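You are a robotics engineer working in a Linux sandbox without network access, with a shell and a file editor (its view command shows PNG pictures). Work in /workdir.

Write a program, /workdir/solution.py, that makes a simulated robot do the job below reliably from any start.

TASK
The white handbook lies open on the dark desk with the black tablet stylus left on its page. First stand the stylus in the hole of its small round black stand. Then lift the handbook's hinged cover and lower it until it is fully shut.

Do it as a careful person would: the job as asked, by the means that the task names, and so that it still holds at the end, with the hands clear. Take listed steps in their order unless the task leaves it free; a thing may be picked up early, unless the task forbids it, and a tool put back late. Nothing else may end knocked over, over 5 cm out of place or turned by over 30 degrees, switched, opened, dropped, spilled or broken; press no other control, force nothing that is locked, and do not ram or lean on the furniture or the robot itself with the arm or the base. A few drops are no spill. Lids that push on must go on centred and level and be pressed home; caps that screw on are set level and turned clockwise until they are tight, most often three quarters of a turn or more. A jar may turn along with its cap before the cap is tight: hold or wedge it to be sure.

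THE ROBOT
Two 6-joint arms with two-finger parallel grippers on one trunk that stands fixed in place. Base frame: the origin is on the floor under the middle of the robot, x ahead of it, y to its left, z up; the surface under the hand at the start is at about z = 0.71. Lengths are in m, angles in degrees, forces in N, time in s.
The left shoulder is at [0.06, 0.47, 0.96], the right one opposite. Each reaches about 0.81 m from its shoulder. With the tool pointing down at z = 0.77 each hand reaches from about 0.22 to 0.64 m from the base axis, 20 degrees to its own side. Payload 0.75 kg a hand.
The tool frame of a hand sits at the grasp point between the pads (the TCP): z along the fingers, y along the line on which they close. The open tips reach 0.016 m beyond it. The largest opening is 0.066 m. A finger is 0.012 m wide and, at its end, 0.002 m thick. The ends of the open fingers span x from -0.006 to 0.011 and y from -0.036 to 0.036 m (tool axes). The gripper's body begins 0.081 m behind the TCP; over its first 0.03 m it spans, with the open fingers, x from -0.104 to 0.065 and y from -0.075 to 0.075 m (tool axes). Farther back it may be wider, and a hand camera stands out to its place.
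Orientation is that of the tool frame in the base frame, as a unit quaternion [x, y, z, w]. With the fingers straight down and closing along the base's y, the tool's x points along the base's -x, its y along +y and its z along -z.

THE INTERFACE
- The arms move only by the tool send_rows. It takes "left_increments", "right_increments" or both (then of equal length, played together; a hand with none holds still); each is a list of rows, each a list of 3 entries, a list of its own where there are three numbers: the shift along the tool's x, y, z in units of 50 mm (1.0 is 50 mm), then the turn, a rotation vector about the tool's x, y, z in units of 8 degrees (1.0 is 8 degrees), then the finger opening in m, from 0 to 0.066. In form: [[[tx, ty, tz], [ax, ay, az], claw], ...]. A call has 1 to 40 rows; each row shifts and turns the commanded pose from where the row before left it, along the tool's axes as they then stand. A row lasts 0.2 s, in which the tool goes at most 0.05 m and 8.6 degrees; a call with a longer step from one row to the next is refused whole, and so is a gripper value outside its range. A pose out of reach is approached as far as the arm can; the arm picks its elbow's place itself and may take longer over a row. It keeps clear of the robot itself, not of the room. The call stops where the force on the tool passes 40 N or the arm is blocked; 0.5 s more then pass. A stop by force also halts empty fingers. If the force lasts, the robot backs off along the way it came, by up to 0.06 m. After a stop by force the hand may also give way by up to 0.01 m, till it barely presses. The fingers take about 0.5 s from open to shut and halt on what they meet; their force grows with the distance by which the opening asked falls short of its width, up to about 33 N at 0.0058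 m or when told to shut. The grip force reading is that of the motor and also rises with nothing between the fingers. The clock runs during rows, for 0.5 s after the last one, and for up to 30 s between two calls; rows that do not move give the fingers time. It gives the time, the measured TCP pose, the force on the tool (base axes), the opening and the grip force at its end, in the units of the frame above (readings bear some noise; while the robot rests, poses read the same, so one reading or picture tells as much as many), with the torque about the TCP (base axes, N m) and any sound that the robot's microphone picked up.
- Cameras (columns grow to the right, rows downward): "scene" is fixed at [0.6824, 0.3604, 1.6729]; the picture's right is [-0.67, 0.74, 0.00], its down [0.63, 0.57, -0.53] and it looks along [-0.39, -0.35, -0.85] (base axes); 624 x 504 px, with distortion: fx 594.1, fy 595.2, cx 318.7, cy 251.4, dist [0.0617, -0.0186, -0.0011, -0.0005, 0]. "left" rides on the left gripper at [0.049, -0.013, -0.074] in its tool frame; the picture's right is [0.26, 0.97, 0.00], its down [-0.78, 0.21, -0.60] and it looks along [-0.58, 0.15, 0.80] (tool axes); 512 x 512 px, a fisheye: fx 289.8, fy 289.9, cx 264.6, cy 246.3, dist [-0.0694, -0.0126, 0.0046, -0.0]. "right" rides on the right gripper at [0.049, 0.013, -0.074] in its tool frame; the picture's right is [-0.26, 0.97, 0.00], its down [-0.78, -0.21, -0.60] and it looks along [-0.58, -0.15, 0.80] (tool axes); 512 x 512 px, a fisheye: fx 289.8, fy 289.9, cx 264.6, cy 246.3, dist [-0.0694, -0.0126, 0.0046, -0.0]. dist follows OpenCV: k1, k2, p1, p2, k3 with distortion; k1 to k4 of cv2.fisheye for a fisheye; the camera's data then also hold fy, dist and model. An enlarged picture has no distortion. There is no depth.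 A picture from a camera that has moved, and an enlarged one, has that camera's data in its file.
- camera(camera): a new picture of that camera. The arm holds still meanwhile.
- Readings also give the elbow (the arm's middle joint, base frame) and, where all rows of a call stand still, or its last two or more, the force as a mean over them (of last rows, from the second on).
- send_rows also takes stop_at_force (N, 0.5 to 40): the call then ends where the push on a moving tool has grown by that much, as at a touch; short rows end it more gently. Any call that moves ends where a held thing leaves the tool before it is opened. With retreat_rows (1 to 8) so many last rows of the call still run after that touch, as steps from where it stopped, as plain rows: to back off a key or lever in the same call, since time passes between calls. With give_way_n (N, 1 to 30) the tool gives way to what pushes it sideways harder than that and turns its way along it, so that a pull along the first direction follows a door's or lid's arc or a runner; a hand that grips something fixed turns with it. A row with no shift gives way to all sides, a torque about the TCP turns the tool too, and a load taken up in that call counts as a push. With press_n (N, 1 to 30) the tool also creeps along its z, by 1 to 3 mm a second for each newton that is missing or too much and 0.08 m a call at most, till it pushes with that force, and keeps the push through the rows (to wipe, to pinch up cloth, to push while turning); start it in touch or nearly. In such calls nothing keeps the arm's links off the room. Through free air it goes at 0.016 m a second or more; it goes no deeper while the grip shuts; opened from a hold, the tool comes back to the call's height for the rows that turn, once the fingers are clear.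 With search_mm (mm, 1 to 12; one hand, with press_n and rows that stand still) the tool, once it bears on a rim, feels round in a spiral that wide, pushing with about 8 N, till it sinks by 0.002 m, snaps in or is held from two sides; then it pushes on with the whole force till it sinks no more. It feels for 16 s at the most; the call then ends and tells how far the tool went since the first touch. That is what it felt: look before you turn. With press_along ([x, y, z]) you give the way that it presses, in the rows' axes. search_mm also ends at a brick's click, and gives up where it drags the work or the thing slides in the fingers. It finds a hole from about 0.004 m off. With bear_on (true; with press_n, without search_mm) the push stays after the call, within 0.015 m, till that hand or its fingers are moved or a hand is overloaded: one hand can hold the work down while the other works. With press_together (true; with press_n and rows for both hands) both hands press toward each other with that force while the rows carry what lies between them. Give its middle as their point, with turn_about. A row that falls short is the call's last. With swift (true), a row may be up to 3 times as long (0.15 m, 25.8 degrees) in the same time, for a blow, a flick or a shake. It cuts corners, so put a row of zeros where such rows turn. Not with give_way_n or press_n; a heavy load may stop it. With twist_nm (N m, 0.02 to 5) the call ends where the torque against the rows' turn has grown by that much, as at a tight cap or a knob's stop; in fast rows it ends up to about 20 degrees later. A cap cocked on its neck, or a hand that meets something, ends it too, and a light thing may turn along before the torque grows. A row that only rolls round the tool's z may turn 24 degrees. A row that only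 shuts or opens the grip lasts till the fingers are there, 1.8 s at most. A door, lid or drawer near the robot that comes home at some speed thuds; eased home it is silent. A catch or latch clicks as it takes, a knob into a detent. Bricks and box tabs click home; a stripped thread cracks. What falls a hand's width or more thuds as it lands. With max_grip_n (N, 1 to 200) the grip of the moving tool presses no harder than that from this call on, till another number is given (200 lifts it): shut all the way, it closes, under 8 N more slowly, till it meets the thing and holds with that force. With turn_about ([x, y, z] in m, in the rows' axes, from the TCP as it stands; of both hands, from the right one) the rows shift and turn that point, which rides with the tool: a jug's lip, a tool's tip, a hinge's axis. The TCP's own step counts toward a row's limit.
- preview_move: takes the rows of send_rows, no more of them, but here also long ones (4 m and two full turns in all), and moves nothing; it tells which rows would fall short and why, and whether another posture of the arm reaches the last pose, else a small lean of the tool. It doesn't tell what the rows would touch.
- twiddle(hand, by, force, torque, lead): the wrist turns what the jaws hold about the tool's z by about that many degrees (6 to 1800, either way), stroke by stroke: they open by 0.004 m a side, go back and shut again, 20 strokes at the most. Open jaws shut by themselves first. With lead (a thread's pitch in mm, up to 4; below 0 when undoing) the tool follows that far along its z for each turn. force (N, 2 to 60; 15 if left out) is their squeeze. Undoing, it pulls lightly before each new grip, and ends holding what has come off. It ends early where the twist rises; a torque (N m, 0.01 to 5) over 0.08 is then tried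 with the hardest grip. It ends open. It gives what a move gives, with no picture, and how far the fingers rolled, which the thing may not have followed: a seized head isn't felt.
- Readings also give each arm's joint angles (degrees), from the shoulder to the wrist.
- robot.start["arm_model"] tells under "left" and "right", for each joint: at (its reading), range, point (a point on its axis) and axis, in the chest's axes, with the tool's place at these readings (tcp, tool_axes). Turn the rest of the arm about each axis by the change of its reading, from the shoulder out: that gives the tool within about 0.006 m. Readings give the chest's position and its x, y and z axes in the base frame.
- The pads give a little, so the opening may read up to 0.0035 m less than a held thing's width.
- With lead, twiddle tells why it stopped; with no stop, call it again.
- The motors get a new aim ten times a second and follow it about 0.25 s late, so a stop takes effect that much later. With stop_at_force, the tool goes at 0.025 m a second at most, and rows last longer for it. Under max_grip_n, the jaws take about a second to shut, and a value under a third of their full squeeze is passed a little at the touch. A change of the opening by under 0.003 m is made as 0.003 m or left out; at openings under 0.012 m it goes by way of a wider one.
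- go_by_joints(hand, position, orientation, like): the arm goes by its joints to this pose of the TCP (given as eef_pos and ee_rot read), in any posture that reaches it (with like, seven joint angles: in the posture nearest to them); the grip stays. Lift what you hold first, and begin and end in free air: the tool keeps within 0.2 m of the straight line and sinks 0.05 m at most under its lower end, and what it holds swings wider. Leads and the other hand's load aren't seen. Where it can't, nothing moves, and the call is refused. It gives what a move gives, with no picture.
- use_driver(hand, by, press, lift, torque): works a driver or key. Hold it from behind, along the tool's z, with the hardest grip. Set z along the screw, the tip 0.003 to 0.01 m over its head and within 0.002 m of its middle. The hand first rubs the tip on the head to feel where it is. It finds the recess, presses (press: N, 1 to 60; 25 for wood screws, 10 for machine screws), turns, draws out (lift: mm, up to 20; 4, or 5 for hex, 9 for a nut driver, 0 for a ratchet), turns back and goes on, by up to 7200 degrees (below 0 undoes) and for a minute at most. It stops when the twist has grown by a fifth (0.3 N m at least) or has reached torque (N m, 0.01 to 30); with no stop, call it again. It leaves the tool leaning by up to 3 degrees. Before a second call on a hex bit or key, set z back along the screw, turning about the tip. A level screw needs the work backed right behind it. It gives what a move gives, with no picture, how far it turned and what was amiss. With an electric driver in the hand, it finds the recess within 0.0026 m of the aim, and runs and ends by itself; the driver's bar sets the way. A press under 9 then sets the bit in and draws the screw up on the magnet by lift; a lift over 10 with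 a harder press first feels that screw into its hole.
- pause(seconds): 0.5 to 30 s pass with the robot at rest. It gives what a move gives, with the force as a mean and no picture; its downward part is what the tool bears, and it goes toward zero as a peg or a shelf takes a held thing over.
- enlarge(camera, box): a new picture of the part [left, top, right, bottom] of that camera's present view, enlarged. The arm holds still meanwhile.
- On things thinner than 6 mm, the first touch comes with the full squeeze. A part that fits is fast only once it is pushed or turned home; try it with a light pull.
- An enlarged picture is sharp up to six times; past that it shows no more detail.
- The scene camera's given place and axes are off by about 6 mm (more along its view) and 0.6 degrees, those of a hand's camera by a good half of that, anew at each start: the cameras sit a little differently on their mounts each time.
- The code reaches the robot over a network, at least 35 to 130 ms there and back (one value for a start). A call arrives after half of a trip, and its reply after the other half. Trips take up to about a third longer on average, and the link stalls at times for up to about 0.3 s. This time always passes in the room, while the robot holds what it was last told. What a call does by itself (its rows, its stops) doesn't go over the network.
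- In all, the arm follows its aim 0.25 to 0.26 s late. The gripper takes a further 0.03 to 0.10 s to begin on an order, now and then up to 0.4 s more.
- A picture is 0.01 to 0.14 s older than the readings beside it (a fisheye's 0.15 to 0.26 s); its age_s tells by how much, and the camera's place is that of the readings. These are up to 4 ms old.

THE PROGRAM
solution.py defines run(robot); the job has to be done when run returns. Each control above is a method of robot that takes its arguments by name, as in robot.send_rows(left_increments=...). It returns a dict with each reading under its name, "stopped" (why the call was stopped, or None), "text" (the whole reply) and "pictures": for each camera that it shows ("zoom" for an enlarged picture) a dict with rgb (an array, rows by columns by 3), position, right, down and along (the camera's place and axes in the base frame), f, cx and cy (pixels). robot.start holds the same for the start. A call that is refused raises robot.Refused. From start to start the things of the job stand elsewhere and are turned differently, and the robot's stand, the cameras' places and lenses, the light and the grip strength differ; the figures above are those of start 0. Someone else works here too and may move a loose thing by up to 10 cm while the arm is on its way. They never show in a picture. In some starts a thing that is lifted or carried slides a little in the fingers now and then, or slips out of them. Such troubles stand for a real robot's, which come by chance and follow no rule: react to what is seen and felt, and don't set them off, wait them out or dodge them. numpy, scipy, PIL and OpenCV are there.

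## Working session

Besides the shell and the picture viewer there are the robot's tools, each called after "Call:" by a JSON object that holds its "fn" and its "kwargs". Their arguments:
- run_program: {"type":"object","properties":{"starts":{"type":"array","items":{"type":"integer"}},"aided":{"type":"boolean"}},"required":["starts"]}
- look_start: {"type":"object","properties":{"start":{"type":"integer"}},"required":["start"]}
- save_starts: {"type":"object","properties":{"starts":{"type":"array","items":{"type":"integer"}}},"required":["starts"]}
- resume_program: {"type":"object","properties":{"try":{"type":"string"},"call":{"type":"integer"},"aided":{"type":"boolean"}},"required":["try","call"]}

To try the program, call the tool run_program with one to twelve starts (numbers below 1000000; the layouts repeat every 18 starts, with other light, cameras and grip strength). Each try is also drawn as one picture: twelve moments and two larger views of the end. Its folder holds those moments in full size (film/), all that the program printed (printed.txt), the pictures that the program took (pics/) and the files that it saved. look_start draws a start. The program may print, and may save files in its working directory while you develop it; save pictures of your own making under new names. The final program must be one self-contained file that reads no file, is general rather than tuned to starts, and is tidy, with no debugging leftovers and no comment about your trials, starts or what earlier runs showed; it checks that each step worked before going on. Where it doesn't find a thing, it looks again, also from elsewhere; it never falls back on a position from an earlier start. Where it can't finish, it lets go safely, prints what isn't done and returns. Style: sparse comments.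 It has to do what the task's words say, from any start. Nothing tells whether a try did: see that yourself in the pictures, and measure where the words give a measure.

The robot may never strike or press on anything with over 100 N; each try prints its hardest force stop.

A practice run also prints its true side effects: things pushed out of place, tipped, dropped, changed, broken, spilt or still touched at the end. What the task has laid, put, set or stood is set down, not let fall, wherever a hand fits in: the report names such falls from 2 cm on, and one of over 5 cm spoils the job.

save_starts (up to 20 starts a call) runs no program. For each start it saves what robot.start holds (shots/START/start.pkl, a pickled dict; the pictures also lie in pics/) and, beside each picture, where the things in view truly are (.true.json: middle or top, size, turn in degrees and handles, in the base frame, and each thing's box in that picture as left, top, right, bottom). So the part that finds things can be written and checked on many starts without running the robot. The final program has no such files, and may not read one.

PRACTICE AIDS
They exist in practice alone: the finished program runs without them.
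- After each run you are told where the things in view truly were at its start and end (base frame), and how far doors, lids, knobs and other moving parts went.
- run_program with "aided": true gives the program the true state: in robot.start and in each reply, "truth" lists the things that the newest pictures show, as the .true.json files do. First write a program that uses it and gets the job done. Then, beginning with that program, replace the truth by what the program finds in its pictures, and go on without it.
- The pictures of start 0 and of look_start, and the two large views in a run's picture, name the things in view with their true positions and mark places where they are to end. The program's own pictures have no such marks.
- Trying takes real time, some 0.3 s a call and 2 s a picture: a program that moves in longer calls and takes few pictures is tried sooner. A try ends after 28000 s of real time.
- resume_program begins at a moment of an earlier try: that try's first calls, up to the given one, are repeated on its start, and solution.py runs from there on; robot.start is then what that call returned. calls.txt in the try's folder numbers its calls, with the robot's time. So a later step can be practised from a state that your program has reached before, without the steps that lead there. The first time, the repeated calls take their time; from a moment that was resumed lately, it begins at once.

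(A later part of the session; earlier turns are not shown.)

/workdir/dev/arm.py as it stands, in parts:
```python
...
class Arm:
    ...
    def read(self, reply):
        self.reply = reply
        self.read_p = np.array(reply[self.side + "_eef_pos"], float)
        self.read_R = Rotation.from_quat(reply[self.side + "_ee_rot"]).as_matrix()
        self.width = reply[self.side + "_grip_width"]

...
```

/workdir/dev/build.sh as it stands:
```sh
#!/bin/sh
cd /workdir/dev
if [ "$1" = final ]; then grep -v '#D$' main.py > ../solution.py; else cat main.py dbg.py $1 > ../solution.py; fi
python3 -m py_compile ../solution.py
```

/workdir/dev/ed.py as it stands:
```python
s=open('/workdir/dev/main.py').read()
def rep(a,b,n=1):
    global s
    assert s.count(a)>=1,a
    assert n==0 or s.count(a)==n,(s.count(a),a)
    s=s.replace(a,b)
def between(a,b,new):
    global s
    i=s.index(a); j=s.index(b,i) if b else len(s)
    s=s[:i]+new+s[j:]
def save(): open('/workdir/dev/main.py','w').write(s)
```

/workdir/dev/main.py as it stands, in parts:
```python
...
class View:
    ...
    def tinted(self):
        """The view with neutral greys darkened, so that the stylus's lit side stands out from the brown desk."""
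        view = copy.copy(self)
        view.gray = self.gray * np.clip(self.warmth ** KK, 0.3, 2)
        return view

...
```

View /tmp/m.png

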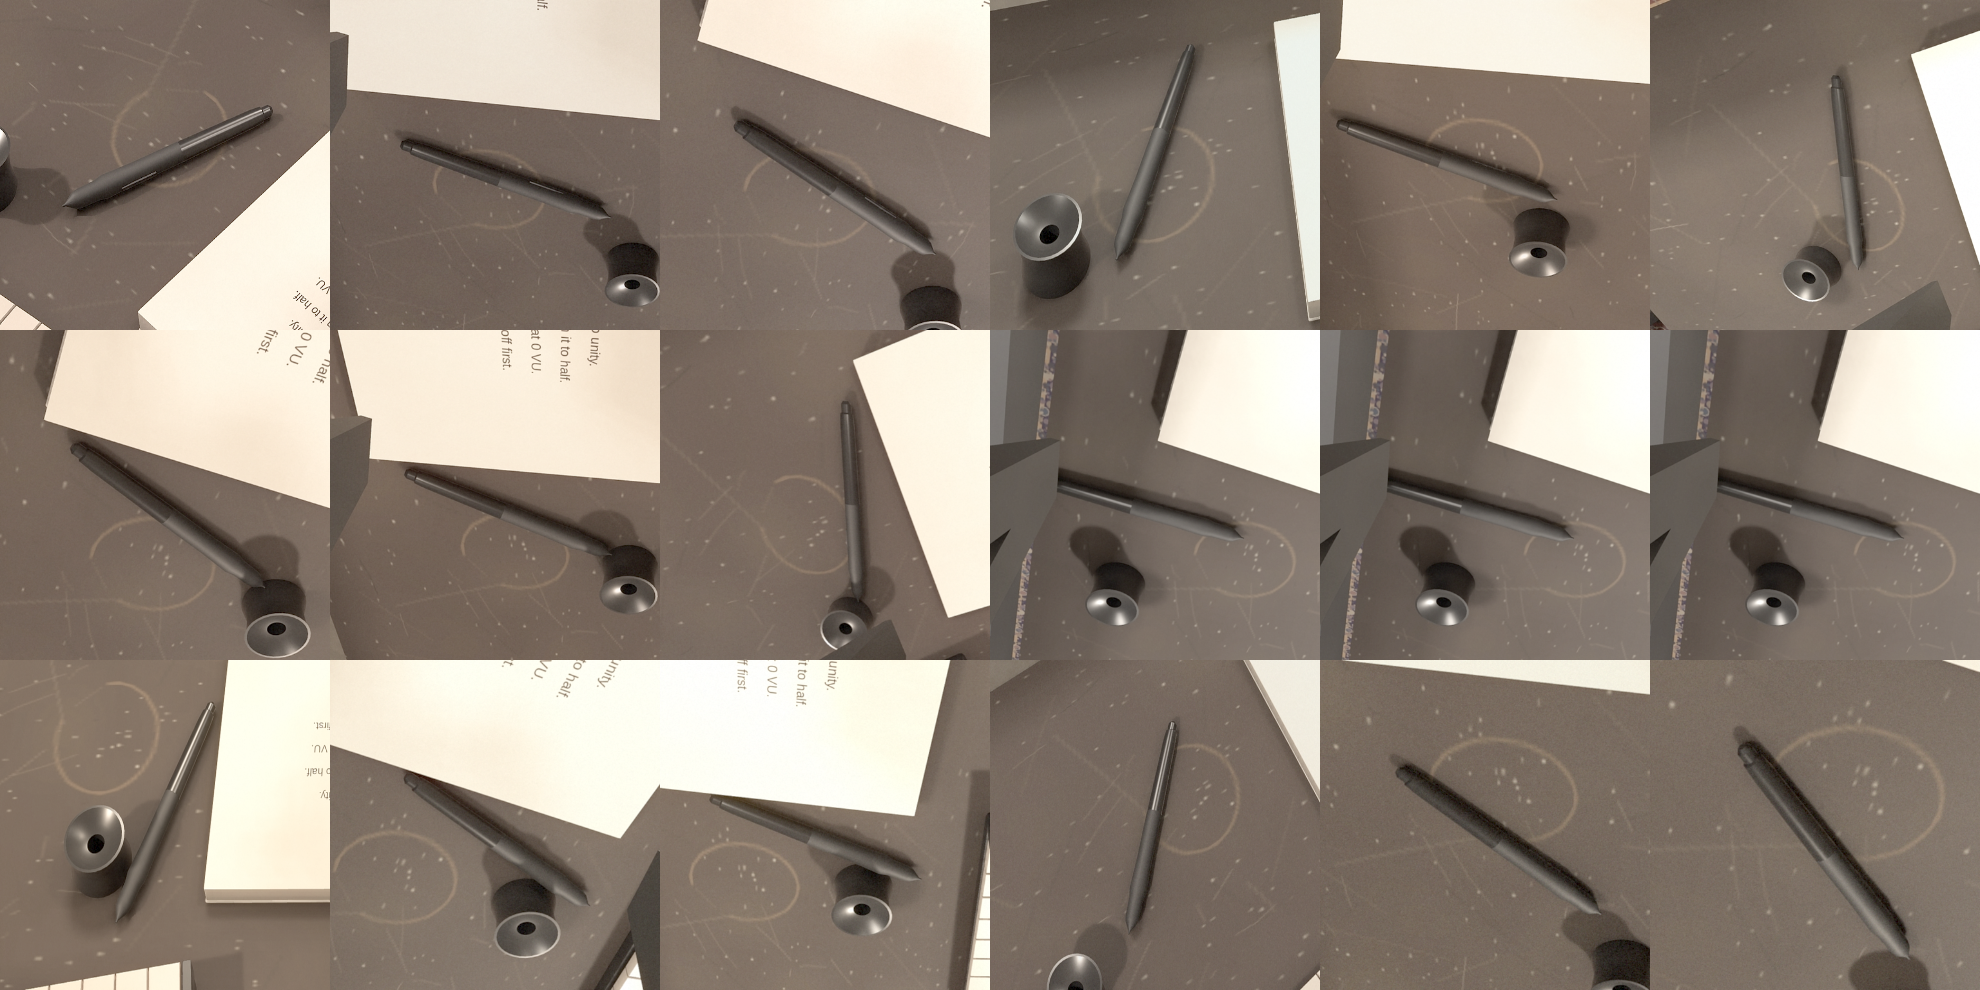

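```bash
cd /workdir && python3 - <<'E'
exec(open('/workdir/dev/ed.py').read())
rep("self.warmth ** KK","self.warmth ** 5")
save()
E
sh dev/build.sh && tail -3 solution.py
```

```text
    if not DRAW['save'] or (a and str(a[0]).startswith(('Not done', 'STOPPED', 'NOTE'))): builtins.print(*a, end=end)
    if DRAW['save']:
        with open('log.txt', 'a') as f: builtins.print(*a, end=end, file=f)
```

Call:
{"fn": "run_program", "kwargs": {"starts": [54,56,57,59,62,66,40,45,46,49,53,73]}}

```text
start 54: the program ran to its end; ended at 239 s after 176 calls; force stops 0; side effects: none; picture: runs/022_start54/film.png
truly, at the start (base frame, m): stylus middle [0.344, -0.038, 0.73], turned -90.0 degrees; pen stand middle [0.491, -0.262, 0.723], turned -70.0 degrees; handbook cover middle [0.39, 0.219, 0.744], turned to 170.0 degrees (shut 0.0, open 170.0); handbook middle [0.39, 0.0, 0.717], turned -90.0 degrees; low d piano key middle [0.575, -0.145, 0.734], turned to -0.0 degrees (shut 0.0, open 4.0); low c piano key middle [0.576, -0.122, 0.734], turned to -0.0 degrees (shut 0.0, open 4.0); low e piano key middle [0.583, -0.167, 0.734], turned to -0.0 degrees (shut 0.0, open 4.0); low f piano key middle [0.585, -0.185, 0.734], turned to -0.0 degrees (shut 0.0, open 4.0); low g piano key middle [0.584, -0.208, 0.734], turned to -0.0 degrees (shut 0.0, open 4.0); low c sharp piano key middle [0.598, -0.131, 0.739], turned to -0.0 degrees (shut 0.0, open 4.0); low d sharp piano key middle [0.601, -0.152, 0.739], turned to -0.0 degrees (shut 0.0, open 4.0); low a piano key middle [0.587, -0.23, 0.734], turned to -0.0 degrees (shut 0.0, open 4.0); low f sharp piano key middle [0.607, -0.194, 0.739], turned to -0.0 degrees (shut 0.0, open 4.0); low b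 piano key middle [0.595, -0.252, 0.734], turned to -0.0 degrees (shut 0.0, open 4.0); low g sharp piano key middle [0.61, -0.215, 0.739], turned to -0.0 degrees (shut 0.0, open 4.0); low a sharp piano key middle [0.613, -0.237, 0.739], turned to -0.0 degrees (shut 0.0, open 4.0)
truly, at the end (base frame, m): stylus middle [0.496, -0.264, 0.79], turned -153.0 degrees; pen stand middle [0.49, -0.262, 0.723], turned -71.0 degrees; handbook cover middle [0.39, -0.001, 0.725], turned to -0.0 degrees (shut 0.0, open 170.0); felt cleaning block middle [0.56, 0.2, 0.726], turned -78.0 degrees; test button middle [0.582, 0.335, 0.746], slid to -0.0 (shut 0.0, open 0.002); handbook middle [0.39, 0.0, 0.717], turned -90.0 degrees; low a piano key middle [0.587, -0.23, 0.734], turned to -0.0 degrees (shut 0.0, open 4.0); low g piano key middle [0.584, -0.208, 0.734], turned to -0.0 degrees (shut 0.0, open 4.0); low b piano key middle [0.595, -0.252, 0.734], turned to -0.0 degrees (shut 0.0, open 4.0); high d piano key middle [0.596, -0.293, 0.734], turned to -0.0 degrees (shut 0.0, open 4.0); high c piano key middle [0.598, -0.27, 0.734], turned to -0.0 degrees (shut 0.0, open 4.0); low f piano key middle [0.585, -0.185, 0.734], turned to -0.0 degrees (shut 0.0, open 4.0); low e piano key middle [0.583, -0.167, 0.734], turned to -0.0 degrees (shut 0.0, open 4.0); low d piano key middle [0.575, -0.145, 0.734], turned to -0.0 degrees (shut 0.0, open 4.0); high e piano key middle [0.604, -0.315, 0.734], turned to -0.0 degrees (shut 0.0, open 4.0); low a sharp piano key middle [0.613, -0.237, 0.739], turned to -0.0 degrees (shut 0.0, open 4.0)
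truly, parts that move: handbook cover turns from 0 (shut) to 170 (open) degrees: 170 at the start, -0 to 170 on the way, -0 at the end; low d piano key turns from 0 (shut) to 4 (open) degrees: -0 at the start, -0 to -0 on the way, -0 at the end; low c piano key turns from 0 (shut) to 4 (open) degrees: -0 at the start, -0 to -0 on the way, -0 at the end; low e piano key turns from 0 (shut) to 4 (open) degrees: -0 at the start, -0 to -0 on the way, -0 at the end; low f piano key turns from 0 (shut) to 4 (open) degrees: -0 at the start, -0 to -0 on the way, -0 at the end; low g piano key turns from 0 (shut) to 4 (open) degrees: -0 at the start, -0 to -0 on the way, -0 at the end; low c sharp piano key turns from 0 (shut) to 4 (open) degrees: -0 at the start, -0 to -0 on the way, -0 at the end; low d sharp piano key turns from 0 (shut) to 4 (open) degrees: -0 at the start, -0 to -0 on the way, -0 at the end

start 56: the program ran to its end; ended at 518 s after 459 calls; force stops 0; side effects: none; picture: runs/022_start56/film.png
truly, at the start (base frame, m): stylus middle [0.344, -0.038, 0.73], turned -90.0 degrees; pen stand middle [0.49, -0.245, 0.723], turned -159.0 degrees; handbook cover middle [0.39, 0.219, 0.744], turned to 170.0 degrees (shut 0.0, open 170.0); handbook middle [0.39, 0.0, 0.717], turned -90.0 degrees; low d piano key middle [0.575, -0.145, 0.734], turned to -0.0 degrees (shut 0.0, open 4.0); low c piano key middle [0.576, -0.122, 0.734], turned to -0.0 degrees (shut 0.0, open 4.0); low e piano key middle [0.583, -0.167, 0.734], turned to -0.0 degrees (shut 0.0, open 4.0); low f piano key middle [0.585, -0.185, 0.734], turned to -0.0 degrees (shut 0.0, open 4.0); low c sharp piano key middle [0.598, -0.131, 0.739], turned to -0.0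 degrees (shut 0.0, open 4.0); felt cleaning block middle [0.56, 0.2, 0.726], turned -78.0 degrees; low d sharp piano key middle [0.601, -0.152, 0.739], turned to -0.0 degrees (shut 0.0, open 4.0); low g piano key middle [0.584, -0.208, 0.734], turned to -0.0 degrees (shut 0.0, open 4.0); low a piano key middle [0.587, -0.23, 0.734], turned to -0.0 degrees (shut 0.0, open 4.0); low f sharp piano key middle [0.607, -0.194, 0.739], turned to -0.0 degrees (shut 0.0, open 4.0); low g sharp piano key middle [0.61, -0.215, 0.739], turned to -0.0 degrees (shut 0.0, open 4.0); low b piano key middle [0.595, -0.252, 0.734], turned to -0.0 degrees (shut 0.0, open 4.0)
truly, at the end (base frame, m): stylus middle [0.489, -0.251, 0.79], turned 171.0 degrees; pen stand middle [0.49, -0.244, 0.723], turned -158.0 degrees; handbook cover middle [0.392, 0.005, 0.725], turned to -0.0 degrees (shut 0.0, open 170.0); felt cleaning block middle [0.56, 0.2, 0.726], turned -78.0 degrees; test button middle [0.582, 0.335, 0.746], slid to -0.0 (shut 0.0, open 0.002); handbook middle [0.392, 0.006, 0.717], turned -90.0 degrees; low a piano key middle [0.587, -0.23, 0.734], turned to -0.0 degrees (shut 0.0, open 4.0); low g piano key middle [0.584, -0.208, 0.734], turned to -0.0 degrees (shut 0.0, open 4.0); low b piano key middle [0.595, -0.252, 0.734], turned to -0.0 degrees (shut 0.0, open 4.0); low f piano key middle [0.585, -0.185, 0.734], turned to -0.0 degrees (shut 0.0, open 4.0); high c piano key middle [0.598, -0.27, 0.734], turned to -0.0 degrees (shut 0.0, open 4.0); low e piano key middle [0.583, -0.167, 0.734], turned to -0.0 degrees (shut 0.0, open 4.0); high d piano key middle [0.596, -0.293, 0.734], turned to -0.0 degrees (shut 0.0, open 4.0); low d piano key middle [0.575, -0.145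, 0.734], turned to -0.0 degrees (shut 0.0, open 4.0); cord tester middle [0.6, 0.335, 0.726], turned -90.0 degrees; low g sharp piano key middle [0.61, -0.215, 0.739], turned to -0.0 degrees (shut 0.0, open 4.0)
truly, parts that move: handbook cover turns from 0 (shut) to 170 (open) degrees: 170 at the start, -0 to 170 on the way, -0 at the end; low d piano key turns from 0 (shut) to 4 (open) degrees: -0 at the start, -0 to -0 on the way, -0 at the end; low c piano key turns from 0 (shut) to 4 (open) degrees: -0 at the start, -0 to -0 on the way, -0 at the end; low e piano key turns from 0 (shut) to 4 (open) degrees: -0 at the start, -0 to -0 on the way, -0 at the end; low f piano key turns from 0 (shut) to 4 (open) degrees: -0 at the start, -0 to -0 on the way, -0 at the end; low c sharp piano key turns from 0 (shut) to 4 (open) degrees: -0 at the start, -0 to -0 on the way, -0 at the end; low d sharp piano key turns from 0 (shut) to 4 (open) degrees: -0 at the start, -0 to -0 on the way, -0 at the end; low g piano key turns from 0 (shut) to 4 (open) degrees: -0 at the start, -0 to -0 on the way, -0 at the end
NOTE 486.0 heard thud

start 57: the program ran to its end; ended at 415 s after 314 calls; force stops 0; side effects: none; picture: runs/022_start57/film.png
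truly, at the start (base frame, m): stylus middle [0.294, -0.037, 0.73], turned -90.0 degrees; pen stand middle [0.371, -0.263, 0.723], turned -116.0 degrees; handbook cover middle [0.34, 0.219, 0.744], turned to 170.0 degrees (shut 0.0, open 170.0); handbook middle [0.34, 0.0, 0.717], turned -90.0 degrees; low d piano key middle [0.525, -0.145, 0.734], turned to -0.0 degrees (shut 0.0, open 4.0); felt cleaning block middle [0.51, 0.2, 0.726], turned -78.0 degrees; low c piano key middle [0.526, -0.122, 0.734], turned to -0.0 degrees (shut 0.0, open 4.0)
truly, at the end (base frame, m): stylus middle [0.373, -0.261, 0.79], turned -25.0 degrees; pen stand middle [0.373, -0.264, 0.723], turned -116.0 degrees; handbook cover middle [0.34, 0.0, 0.725], turned to -0.0 degrees (shut 0.0, open 170.0); felt cleaning block middle [0.51, 0.2, 0.726], turned -78.0 degrees; test button middle [0.532, 0.335, 0.746], slid to -0.0 (shut 0.0, open 0.002); low g piano key middle [0.534, -0.208, 0.734], turned to -0.0 degrees (shut 0.0, open 4.0); low a piano key middle [0.537, -0.23, 0.734], turned to -0.0 degrees (shut 0.0, open 4.0); low f piano key middle [0.535, -0.185, 0.734], turned to -0.0 degrees (shut 0.0, open 4.0); low b piano key middle [0.545, -0.251, 0.734], turned to -0.0 degrees (shut 0.0, open 4.0); low e piano key middle [0.533, -0.167, 0.734], turned to -0.0 degrees (shut 0.0, open 4.0); high c piano key middle [0.548, -0.27, 0.734], turned to -0.0 degrees (shut 0.0, open 4.0); low d piano key middle [0.525, -0.145, 0.734], turned to -0.0 degrees (shut 0.0, open 4.0); high d piano key middle [0.546, -0.293, 0.734], turned to -0.0 degrees (shut 0.0, open 4.0); cord tester middle [0.55, 0.335, 0.726], turned -90.0 degrees; low g sharp piano key middle [0.56, -0.215, 0.739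], turned to -0.0 degrees (shut 0.0, open 4.0); low f sharp piano key middle [0.557, -0.194, 0.739], turned to -0.0 degrees (shut 0.0, open 4.0)
truly, parts that move: handbook cover turns from 0 (shut) to 170 (open) degrees: 170 at the start, -0 to 170 on the way, -0 at the end; low d piano key turns from 0 (shut) to 4 (open) degrees: -0 at the start, -0 to -0 on the way, -0 at the end; low c piano key turns from 0 (shut) to 4 (open) degrees: -0 at the start, -0 to -0 on the way, -0 at the end; test button slides from 0 (shut) to 2 (open) mm: -0 at the start, -0 to -0 on the way, -0 at the end; ctrl key slides from 0 (shut) to 2 (open) mm: -0 at the start, -0 to -0 on the way, -0 at the end; fn key slides from 0 (shut) to 2 (open) mm: -0 at the start, -0 to -0 on the way, -0 at the end; shift key slides from 0 (shut) to 2 (open) mm: -0 at the start, -0 to -0 on the way, -0 at the end; caps key slides from 0 (shut) to 2 (open) mm: -0 at the start, -0 to -0 on the way, -0 at the end
STOPPED 43.9 stopped in row 6 (right hand): the held thing left the tool; the commanded pose is now the measured one
NOTE 43.9 heard thud
STOPPED 113.4 stopped in row 7 (right hand): the held thing left the tool; the commanded pose is now the measured one
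NOTE 113.4 heard thud
NOTE 379.8 heard thud

start 59: the program ran to its end; ended at 288 s after 217 calls; force stops 0; side effects: none; picture: runs/022_start59/film.png
truly, at the start (base frame, m): stylus middle [0.344, -0.038, 0.73], turned -90.0 degrees; pen stand middle [0.466, -0.202, 0.723], turned -152.0 degrees; handbook cover middle [0.39, 0.219, 0.744], turned to 170.0 degrees (shut 0.0, open 170.0); handbook middle [0.39, 0.0, 0.717], turned -90.0 degrees; low d piano key middle [0.575, -0.145, 0.734], turned to -0.0 degrees (shut 0.0, open 4.0); low c piano key middle [0.576, -0.122, 0.734], turned to -0.0 degrees (shut 0.0, open 4.0); low e piano key middle [0.583, -0.167, 0.734], turned to -0.0 degrees (shut 0.0, open 4.0); low f piano key middle [0.585, -0.185, 0.734], turned to -0.0 degrees (shut 0.0, open 4.0); low g piano key middle [0.584, -0.208, 0.734], turned to -0.0 degrees (shut 0.0, open 4.0); low c sharp piano key middle [0.598, -0.131, 0.739], turned to -0.0 degrees (shut 0.0, open 4.0); low d sharp piano key middle [0.601, -0.152, 0.739], turned to -0.0 degrees (shut 0.0, open 4.0); low a piano key middle [0.587, -0.23, 0.734], turned to -0.0 degrees (shut 0.0, open 4.0); low f sharp piano key middle [0.607, -0.194, 0.739], turned to -0.0 degrees (shut 0.0, open 4.0); low g sharp piano key middle [0.61, -0.215, 0.739], turned to -0.0 degrees (shut 0.0, open 4.0); low b piano key middle [0.595, -0.252, 0.734], turned to -0.0 degrees (shut 0.0, open 4.0); low a sharp piano key middle [0.613, -0.237, 0.739], turned to -0.0 degrees (shut 0.0, open 4.0)
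truly, at the end (base frame, m): stylus middle [0.47, -0.207, 0.79], turned 172.0 degrees; pen stand middle [0.465, -0.201, 0.723], turned -152.0 degrees; handbook cover middle [0.389, -0.003, 0.725], turned to -0.0 degrees (shut 0.0, open 170.0); felt cleaning block middle [0.56, 0.2, 0.726], turned -78.0 degrees; test button middle [0.582, 0.335, 0.746], slid to -0.0 (shut 0.0, open 0.002); low g piano key middle [0.584, -0.208, 0.734], turned to -0.0 degrees (shut 0.0, open 4.0); low a piano key middle [0.587, -0.23, 0.734], turned to -0.0 degrees (shut 0.0, open 4.0); low f piano key middle [0.585, -0.185, 0.734], turned to -0.0 degrees (shut 0.0, open 4.0); low b piano key middle [0.595, -0.252, 0.734], turned to -0.0 degrees (shut 0.0, open 4.0); low e piano key middle [0.583, -0.167, 0.734], turned to -0.0 degrees (shut 0.0, open 4.0); high c piano key middle [0.598, -0.27, 0.734], turned to -0.0 degrees (shut 0.0, open 4.0); low d piano key middle [0.575, -0.145, 0.734], turned to -0.0 degrees (shut 0.0, open 4.0); high d piano key middle [0.596, -0.293, 0.734], turned to -0.0 degrees (shut 0.0, open 4.0); low g sharp piano key middle [0.61, -0.215, 0.739], turned to -0.0 degrees (shut 0.0, open 4.0); low f sharp piano key middle [0.607, -0.194, 0.739], turned to -0.0 degrees (shut 0.0, open 4.0); low a sharp piano key middle [0.613, -0.237, 0.739], turned to -0.0 degrees (shut 0.0, open 4.0)
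truly, parts that move: handbook cover turns from 0 (shut) to 170 (open) degrees: 170 at the start, -0 to 170 on the way, -0 at the end; low d piano key turns from 0 (shut) to 4 (open) degrees: -0 at the start, -0 to -0 on the way, -0 at the end; low c piano key turns from 0 (shut) to 4 (open) degrees: -0 at the start, -0 to -0 on the way, -0 at the end; low e piano key turns from 0 (shut) to 4 (open) degrees: -0 at the start, -0 to -0 on the way, -0 at the end; low f piano key turns from 0 (shut) to 4 (open) degrees: -0 at the start, -0 to -0 on the way, -0 at the end; low g piano key turns from 0 (shut) to 4 (open) degrees: -0 at the start, -0 to -0 on the way, -0 at the end; low c sharp piano key turns from 0 (shut) to 4 (open) degrees: -0 at the start, -0 to -0 on the way, -0 at the end; low d sharp piano key turns from 0 (shut) to 4 (open) degrees: -0 at the start, -0 to -0 on the way, -0 at the end
NOTE 258.4 heard thud

start 62: the program ran to its end; ended at 252 s after 192 calls; force stops 0; side effects: none; picture: runs/022_start62/film.png
truly, at the start (base frame, m): stylus middle [0.344, -0.037, 0.73], turned -90.0 degrees; pen stand middle [0.428, -0.183, 0.723], turned 30.0 degrees; handbook cover middle [0.39, 0.219, 0.744], turned to 170.0 degrees (shut 0.0, open 170.0); handbook middle [0.39, 0.0, 0.717], turned -90.0 degrees
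truly, at the end (base frame, m): stylus middle [0.429, -0.187, 0.79], turned -167.0 degrees; pen stand middle [0.429, -0.184, 0.723], turned 30.0 degrees; handbook cover middle [0.39, -0.001, 0.725], turned to -0.0 degrees (shut 0.0, open 170.0); felt cleaning block middle [0.56, 0.2, 0.726], turned -78.0 degrees; test button middle [0.582, 0.335, 0.746], slid to -0.0 (shut 0.0, open 0.002); handbook middle [0.39, 0.0, 0.717], turned -90.0 degrees; low g piano key middle [0.584, -0.208, 0.734], turned to -0.0 degrees (shut 0.0, open 4.0); low a piano key middle [0.587, -0.23, 0.734], turned to -0.0 degrees (shut 0.0, open 4.0); low f piano key middle [0.585, -0.185, 0.734], turned to -0.0 degrees (shut 0.0, open 4.0); low d piano key middle [0.575, -0.145, 0.734], turned to -0.0 degrees (shut 0.0, open 4.0); cord tester middle [0.6, 0.335, 0.726], turned -90.0 degrees; low e piano key middle [0.583, -0.167, 0.734], turned to -0.0 degrees (shut 0.0, open 4.0); low b piano key middle [0.595, -0.251, 0.734], turned to -0.0 degrees (shut 0.0, open 4.0); high c piano key middle [0.598, -0.27, 0.734], turned to -0.0 degrees (shut 0.0, open 4.0); high d piano key middle [0.596, -0.293, 0.734], turned to -0.0 degrees (shut 0.0, open 4.0); low c piano key middle [0.576, -0.122, 0.734], turned to -0.0 degrees (shut 0.0, open 4.0)
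truly, parts that move: handbook cover turns from 0 (shut) to 170 (open) degrees: 170 at the start, -0 to 170 on the way, -0 at the end; test button slides from 0 (shut) to 2 (open) mm: -0 at the start, -0 to -0 on the way, -0 at the end; ctrl key slides from 0 (shut) to 2 (open) mm: -0 at the start, -0 to -0 on the way, -0 at the end; low c piano key turns from 0 (shut) to 4 (open) degrees: -0 at the start, -0 to -0 on the way, -0 at the end; fn key slides from 0 (shut) to 2 (open) mm: -0 at the start, -0 to -0 on the way, -0 at the end; shift key slides from 0 (shut) to 2 (open) mm: -0 at the start, -0 to -0 on the way, -0 at the end; caps key slides from 0 (shut) to 2 (open) mm: -0 at the start, -0 to -0 on the way, -0 at the end; low d piano key turns from 0 (shut) to 4 (open) degrees: -0 at the start, -0 to -0 on the way, -0 at the end
NOTE 222.8 heard thud

start 66: the program ran to its end; ended at 257 s after 193 calls; force stops 0; side effects: none; picture: runs/022_start66/film.png
truly, at the start (base frame, m): stylus middle [0.344, -0.038, 0.73], turned -90.0 degrees; pen stand middle [0.458, -0.342, 0.723], turned -170.0 degrees; handbook cover middle [0.39, 0.219, 0.744], turned to 170.0 degrees (shut 0.0, open 170.0); handbook middle [0.39, 0.0, 0.717], turned -90.0 degrees; low d piano key middle [0.575, -0.145, 0.734], turned to -0.0 degrees (shut 0.0, open 4.0); low g piano key middle [0.584, -0.208, 0.734], turned to -0.0 degrees (shut 0.0, open 4.0); low e piano key middle [0.583, -0.167, 0.734], turned to -0.0 degrees (shut 0.0, open 4.0); low f piano key middle [0.585, -0.185, 0.734], turned to -0.0 degrees (shut 0.0, open 4.0); low a piano key middle [0.587, -0.23, 0.734], turned to -0.0 degrees (shut 0.0, open 4.0); low c piano key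 middle [0.576, -0.122, 0.734], turned to -0.0 degrees (shut 0.0, open 4.0); low b piano key middle [0.595, -0.252, 0.734], turned to -0.0 degrees (shut 0.0, open 4.0); low d sharp piano key middle [0.601, -0.152, 0.739], turned to -0.0 degrees (shut 0.0, open 4.0); low f sharp piano key middle [0.607, -0.194, 0.739], turned to -0.0 degrees (shut 0.0, open 4.0); low c sharp piano key middle [0.598, -0.131, 0.739], turned to -0.0 degrees (shut 0.0, open 4.0); low g sharp piano key middle [0.61, -0.215, 0.739], turned to -0.0 degrees (shut 0.0, open 4.0); high c piano key middle [0.598, -0.27, 0.734], turned to -0.0 degrees (shut 0.0, open 4.0)
truly, at the end (base frame, m): stylus middle [0.458, -0.349, 0.79], turned -171.0 degrees; pen stand middle [0.458, -0.341, 0.723], turned -170.0 degrees; handbook cover middle [0.39, -0.002, 0.725], turned to -0.0 degrees (shut 0.0, open 170.0); felt cleaning block middle [0.56, 0.2, 0.726], turned -78.0 degrees; test button middle [0.582, 0.335, 0.746], slid to -0.0 (shut 0.0, open 0.002); low a piano key middle [0.587, -0.23, 0.734], turned to -0.0 degrees (shut 0.0, open 4.0); low g piano key middle [0.584, -0.208, 0.734], turned to -0.0 degrees (shut 0.0, open 4.0); low b piano key middle [0.595, -0.252, 0.734], turned to -0.0 degrees (shut 0.0, open 4.0); handbook middle [0.39, -0.001, 0.717], turned -90.0 degrees; high c piano key middle [0.598, -0.27, 0.734], turned to -0.0 degrees (shut 0.0, open 4.0); high d piano key middle [0.596, -0.293, 0.734], turned to -0.0 degrees (shut 0.0, open 4.0); low f piano key middle [0.585, -0.185, 0.734], turned to -0.0 degrees (shut 0.0, open 4.0); low e piano key middle [0.583, -0.167, 0.734], turned to -0.0 degrees (shut 0.0, open 4.0); low d piano key middle [0.575, -0.145, 0.734],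 turned to -0.0 degrees (shut 0.0, open 4.0); high e piano key middle [0.604, -0.315, 0.734], turned to -0.0 degrees (shut 0.0, open 4.0); low a sharp piano key middle [0.613, -0.237, 0.739], turned to -0.0 degrees (shut 0.0, open 4.0)
truly, parts that move: handbook cover turns from 0 (shut) to 170 (open) degrees: 170 at the start, -0 to 170 on the way, -0 at the end; low d piano key turns from 0 (shut) to 4 (open) degrees: -0 at the start, -0 to -0 on the way, -0 at the end; low g piano key turns from 0 (shut) to 4 (open) degrees: -0 at the start, -0 to -0 on the way, -0 at the end; low e piano key turns from 0 (shut) to 4 (open) degrees: -0 at the start, -0 to -0 on the way, -0 at the end; low f piano key turns from 0 (shut) to 4 (open) degrees: -0 at the start, -0 to -0 on the way, -0 at the end; low a piano key turns from 0 (shut) to 4 (open) degrees: -0 at the start, -0 to -0 on the way, -0 at the end; low c piano key turns from 0 (shut) to 4 (open) degrees: -0 at the start, -0 to -0 on the way, -0 at the end; low b piano key turns from 0 (shut) to 4 (open) degrees: -0 at the start, -0 to -0 on the way, -0 at the end

start 40: the program ran to its end; ended at 253 s after 181 calls; force stops 0; side effects: none; picture: runs/022_start40/film.png
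truly, at the start (base frame, m): stylus middle [0.344, 0.013, 0.73], turned -90.0 degrees; pen stand middle [0.435, -0.194, 0.723], turned -57.0 degrees; handbook cover middle [0.39, 0.269, 0.744], turned to 170.0 degrees (shut 0.0, open 170.0); handbook middle [0.39, 0.05, 0.717], turned -90.0 degrees; felt cleaning block middle [0.56, 0.25, 0.726], turned -78.0 degrees; low c piano key middle [0.576, -0.072, 0.734], turned to -0.0 degrees (shut 0.0, open 4.0); low d piano key middle [0.575, -0.095, 0.734], turned to -0.0 degrees (shut 0.0, open 4.0); low e piano key middle [0.583, -0.117, 0.734], turned to -0.0 degrees (shut 0.0, open 4.0); low c sharp piano key middle [0.598, -0.081, 0.739], turned to -0.0 degrees (shut 0.0, open 4.0); low f piano key middle [0.585, -0.135, 0.734], turned to -0.0 degrees (shut 0.0, open 4.0); low d sharp piano key middle [0.601, -0.102, 0.739], turned to -0.0 degrees (shut 0.0, open 4.0); low g piano key middle [0.584, -0.158, 0.734], turned to -0.0 degrees (shut 0.0, open 4.0)
truly, at the end (base frame, m): stylus middle [0.436, -0.193, 0.79], turned 175.0 degrees; pen stand middle [0.436, -0.195, 0.723], turned -56.0 degrees; handbook cover middle [0.39, 0.048, 0.725], turned to -0.0 degrees (shut 0.0, open 170.0); handbook middle [0.39, 0.049, 0.717], turned -90.0 degrees; felt cleaning block middle [0.56, 0.25, 0.726], turned -78.0 degrees; low a piano key middle [0.587, -0.18, 0.734], turned to -0.0 degrees (shut 0.0, open 4.0); high d piano key middle [0.596, -0.243, 0.734], turned to -0.0 degrees (shut 0.0, open 4.0); low g piano key middle [0.584, -0.158, 0.734], turned to -0.0 degrees (shut 0.0, open 4.0); low b piano key middle [0.595, -0.201, 0.734], turned to -0.0 degrees (shut 0.0, open 4.0); high c piano key middle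 [0.598, -0.22, 0.734], turned to -0.0 degrees (shut 0.0, open 4.0); high e piano key middle [0.604, -0.265, 0.734], turned to -0.0 degrees (shut 0.0, open 4.0); low f piano key middle [0.585, -0.135, 0.734], turned to -0.0 degrees (shut 0.0, open 4.0); high f piano key middle [0.607, -0.283, 0.734], turned to -0.0 degrees (shut 0.0, open 4.0); high g piano key middle [0.606, -0.307, 0.734], turned to -0.0 degrees (shut 0.0, open 4.0); low e piano key middle [0.583, -0.117, 0.734], turned to -0.0 degrees (shut 0.0, open 4.0); low a sharp piano key middle [0.614, -0.186, 0.739], turned to -0.0 degrees (shut 0.0, open 4.0)
truly, parts that move: handbook cover turns from 0 (shut) to 170 (open) degrees: 170 at the start, -0 to 170 on the way, -0 at the end; low c piano key turns from 0 (shut) to 4 (open) degrees: -0 at the start, -0 to -0 on the way, -0 at the end; low d piano key turns from 0 (shut) to 4 (open) degrees: -0 at the start, -0 to -0 on the way, -0 at the end; low e piano key turns from 0 (shut) to 4 (open) degrees: -0 at the start, -0 to -0 on the way, -0 at the end; low c sharp piano key turns from 0 (shut) to 4 (open) degrees: -0 at the start, -0 to -0 on the way, -0 at the end; low f piano key turns from 0 (shut) to 4 (open) degrees: -0 at the start, -0 to -0 on the way, -0 at the end; low d sharp piano key turns from 0 (shut) to 4 (open) degrees: -0 at the start, -0 to -0 on the way, -0 at the end; low g piano key turns from 0 (shut) to 4 (open) degrees: -0 at the start, -0 to -0 on the way, -0 at the end
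NOTE 224.2 heard thud

start 45: the program ran to its end; ended at 243 s after 188 calls; force stops 0; side effects: none; picture: runs/022_start45/film.png
truly, at the start (base frame, m): stylus middle [0.294, -0.038, 0.73], turned -90.0 degrees; pen stand middle [0.243, -0.171, 0.723], turned -89.0 degrees; handbook cover middle [0.34, 0.219, 0.744], turned to 170.0 degrees (shut 0.0, open 170.0); handbook middle [0.34, 0.0, 0.717], turned -90.0 degrees; low c piano key middle [0.526, -0.122, 0.734], turned to -0.0 degrees (shut 0.0, open 4.0); low d piano key middle [0.525, -0.145, 0.734], turned to -0.0 degrees (shut 0.0, open 4.0); low e piano key middle [0.533, -0.167, 0.734], turned to -0.0 degrees (shut 0.0, open 4.0); low c sharp piano key middle [0.548, -0.131, 0.739], turned to -0.0 degrees (shut 0.0, open 4.0); low d sharp piano key middle [0.551, -0.152, 0.739], turned to -0.0 degrees (shut 0.0, open 4.0); low f piano key middle [0.535, -0.185, 0.734], turned to -0.0 degrees (shut 0.0, open 4.0); low g piano key middle [0.534, -0.208, 0.734], turned to -0.0 degrees (shut 0.0, open 4.0); low f sharp piano key middle [0.557, -0.194, 0.739], turned to -0.0 degrees (shut 0.0, open 4.0); low a piano key middle [0.537, -0.23, 0.734], turned to -0.0 degrees (shut 0.0, open 4.0); low g sharp piano key middle [0.56, -0.215, 0.739], turned to -0.0 degrees (shut 0.0, open 4.0); low b piano key middle [0.545, -0.252, 0.734], turned to -0.0 degrees (shut 0.0, open 4.0); low a sharp piano key middle [0.563, -0.237, 0.739], turned to -0.0 degrees (shut 0.0, open 4.0)
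truly, at the end (base frame, m): stylus middle [0.246, -0.176, 0.79], turned -125.0 degrees; pen stand middle [0.241, -0.17, 0.723], turned -89.0 degrees; handbook cover middle [0.34, -0.001, 0.725], turned to -0.0 degrees (shut 0.0, open 170.0); felt cleaning block middle [0.51, 0.2, 0.726], turned -78.0 degrees; low a piano key middle [0.537, -0.23, 0.734], turned to -0.0 degrees (shut 0.0, open 4.0); test button middle [0.532, 0.335, 0.746], slid to -0.0 (shut 0.0, open 0.002); low g piano key middle [0.534, -0.208, 0.734], turned to -0.0 degrees (shut 0.0, open 4.0); low b piano key middle [0.545, -0.252, 0.734], turned to -0.0 degrees (shut 0.0, open 4.0); high c piano key middle [0.548, -0.27, 0.734], turned to -0.0 degrees (shut 0.0, open 4.0); low f piano key middle [0.535, -0.185, 0.734], turned to -0.0 degrees (shut 0.0, open 4.0); high d piano key middle [0.546, -0.293, 0.734], turned to -0.0 degrees (shut 0.0, open 4.0); low e piano key middle [0.533, -0.167, 0.734], turned to -0.0 degrees (shut 0.0, open 4.0); low d piano key middle [0.525, -0.145, 0.734], turned to -0.0 degrees (shut 0.0, open 4.0); low a sharp piano key middle [0.563, -0.237, 0.739], turned to -0.0 degrees (shut 0.0, open 4.0); low g sharp piano key middle [0.56, -0.215, 0.739], turned to -0.0 degrees (shut 0.0, open 4.0); low f sharp piano key middle [0.557, -0.194, 0.739], turned to -0.0 degrees (shut 0.0, open 4.0)
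truly, parts that move: handbook cover turns from 0 (shut) to 170 (open) degrees: 170 at the start, -0 to 170 on the way, -0 at the end; low c piano key turns from 0 (shut) to 4 (open) degrees: -0 at the start, -0 to -0 on the way, -0 at the end; low d piano key turns from 0 (shut) to 4 (open) degrees: -0 at the start, -0 to -0 on the way, -0 at the end; low e piano key turns from 0 (shut) to 4 (open) degrees: -0 at the start, -0 to -0 on the way, -0 at the end; low c sharp piano key turns from 0 (shut) to 4 (open) degrees: -0 at the start, -0 to -0 on the way, -0 at the end; low d sharp piano key turns from 0 (shut) to 4 (open) degrees: -0 at the start, -0 to -0 on the way, -0 at the end; low f piano key turns from 0 (shut) to 4 (open) degrees: -0 at the start, -0 to -0 on the way, -0 at the end; low g piano key turns from 0 (shut) to 4 (open) degrees: -0 at the start, -0 to -0 on the way, -0 at the end
NOTE 210.4 heard thud

start 46: the program ran to its end; ended at 222 s after 169 calls; force stops 0; side effects: none; picture: runs/022_start46/film.png
truly, at the start (base frame, m): stylus middle [0.294, 0.012, 0.73], turned -90.0 degrees; pen stand middle [0.416, -0.138, 0.723], turned -44.0 degrees; handbook cover middle [0.34, 0.269, 0.744], turned to 170.0 degrees (shut 0.0, open 170.0); handbook middle [0.34, 0.05, 0.717], turned -90.0 degrees; low c piano key middle [0.526, -0.072, 0.734], turned to -0.0 degrees (shut 0.0, open 4.0); low d piano key middle [0.525, -0.095, 0.734], turned to -0.0 degrees (shut 0.0, open 4.0); low e piano key middle [0.533, -0.117, 0.734], turned to -0.0 degrees (shut 0.0, open 4.0); low c sharp piano key middle [0.548, -0.081, 0.739], turned to -0.0 degrees (shut 0.0, open 4.0); low f piano key middle [0.535, -0.135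, 0.734], turned to -0.0 degrees (shut 0.0, open 4.0); low d sharp piano key middle [0.551, -0.102, 0.739], turned to -0.0 degrees (shut 0.0, open 4.0); low g piano key middle [0.534, -0.158, 0.734], turned to -0.0 degrees (shut 0.0, open 4.0); felt cleaning block middle [0.51, 0.25, 0.726], turned -78.0 degrees; low a piano key middle [0.537, -0.18, 0.734], turned to -0.0 degrees (shut 0.0, open 4.0); low f sharp piano key middle [0.557, -0.144, 0.739], turned to -0.0 degrees (shut 0.0, open 4.0); test button middle [0.532, 0.385, 0.746], slid to -0.0 (shut 0.0, open 0.002); low g sharp piano key middle [0.56, -0.165, 0.739], turned to -0.0 degrees (shut 0.0, open 4.0)
truly, at the end (base frame, m): stylus middle [0.42, -0.133, 0.79], turned -175.0 degrees; pen stand middle [0.415, -0.137, 0.723], turned -43.0 degrees; handbook cover middle [0.34, 0.049, 0.725], turned to -0.0 degrees (shut 0.0, open 170.0); felt cleaning block middle [0.51, 0.25, 0.726], turned -78.0 degrees; test button middle [0.532, 0.385, 0.746], slid to -0.0 (shut 0.0, open 0.002); handbook middle [0.34, 0.05, 0.717], turned -90.0 degrees; high d piano key middle [0.546, -0.243, 0.734], turned to -0.0 degrees (shut 0.0, open 4.0); low a piano key middle [0.537, -0.18, 0.734], turned to -0.0 degrees (shut 0.0, open 4.0); high c piano key middle [0.548, -0.22, 0.734], turned to -0.0 degrees (shut 0.0, open 4.0); low b piano key middle [0.545, -0.202, 0.734], turned to -0.0 degrees (shut 0.0, open 4.0); low g piano key middle [0.534, -0.158, 0.734], turned to -0.0 degrees (shut 0.0, open 4.0); high e piano key middle [0.554, -0.265, 0.734], turned to -0.0 degrees (shut 0.0, open 4.0); high f piano key middle [0.557, -0.283, 0.734], turned to -0.0 degrees (shut 0.0, open 4.0); high c sharp piano key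 middle [0.57, -0.229, 0.739], turned to -0.0 degrees (shut 0.0, open 4.0); low f piano key middle [0.535, -0.135, 0.734], turned to -0.0 degrees (shut 0.0, open 4.0); low a sharp piano key middle [0.563, -0.187, 0.739], turned to -0.0 degrees (shut 0.0, open 4.0)
truly, parts that move: handbook cover turns from 0 (shut) to 170 (open) degrees: 170 at the start, -0 to 170 on the way, -0 at the end; low c piano key turns from 0 (shut) to 4 (open) degrees: -0 at the start, -0 to -0 on the way, -0 at the end; low d piano key turns from 0 (shut) to 4 (open) degrees: -0 at the start, -0 to -0 on the way, -0 at the end; low e piano key turns from 0 (shut) to 4 (open) degrees: -0 at the start, -0 to -0 on the way, -0 at the end; low c sharp piano key turns from 0 (shut) to 4 (open) degrees: -0 at the start, -0 to -0 on the way, -0 at the end; low f piano key turns from 0 (shut) to 4 (open) degrees: -0 at the start, -0 to -0 on the way, -0 at the end; low d sharp piano key turns from 0 (shut) to 4 (open) degrees: -0 at the start, -0 to -0 on the way, -0 at the end; low g piano key turns from 0 (shut) to 4 (open) degrees: -0 at the start, -0 to -0 on the way, -0 at the end

start 49: the program ran to its end; ended at 248 s after 176 calls; force stops 0; side effects: none; picture: runs/022_start49/film.png
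truly, at the start (base frame, m): stylus middle [0.344, 0.013, 0.73], turned -90.0 degrees; pen stand middle [0.293, -0.149, 0.723], turned -121.0 degrees; handbook cover middle [0.39, 0.269, 0.744], turned to 170.0 degrees (shut 0.0, open 170.0); handbook middle [0.39, 0.05, 0.717], turned -90.0 degrees; low c piano key middle [0.576, -0.072, 0.734], turned to -0.0 degrees (shut 0.0, open 4.0); low d piano key middle [0.575, -0.095, 0.734], turned to -0.0 degrees (shut 0.0, open 4.0); low e piano key middle [0.583, -0.117, 0.734], turned to -0.0 degrees (shut 0.0, open 4.0); felt cleaning block middle [0.56, 0.25, 0.726], turned -78.0 degrees; low c sharp piano key middle [0.598, -0.081, 0.739], turned to -0.0 degrees (shut 0.0, open 4.0); low f piano key middle [0.585, -0.135, 0.734], turned to -0.0 degrees (shut 0.0, open 4.0); low d sharp piano key middle [0.601, -0.102, 0.739], turned to -0.0 degrees (shut 0.0, open 4.0); low g piano key middle [0.584, -0.158, 0.734], turned to -0.0 degrees (shut 0.0, open 4.0)
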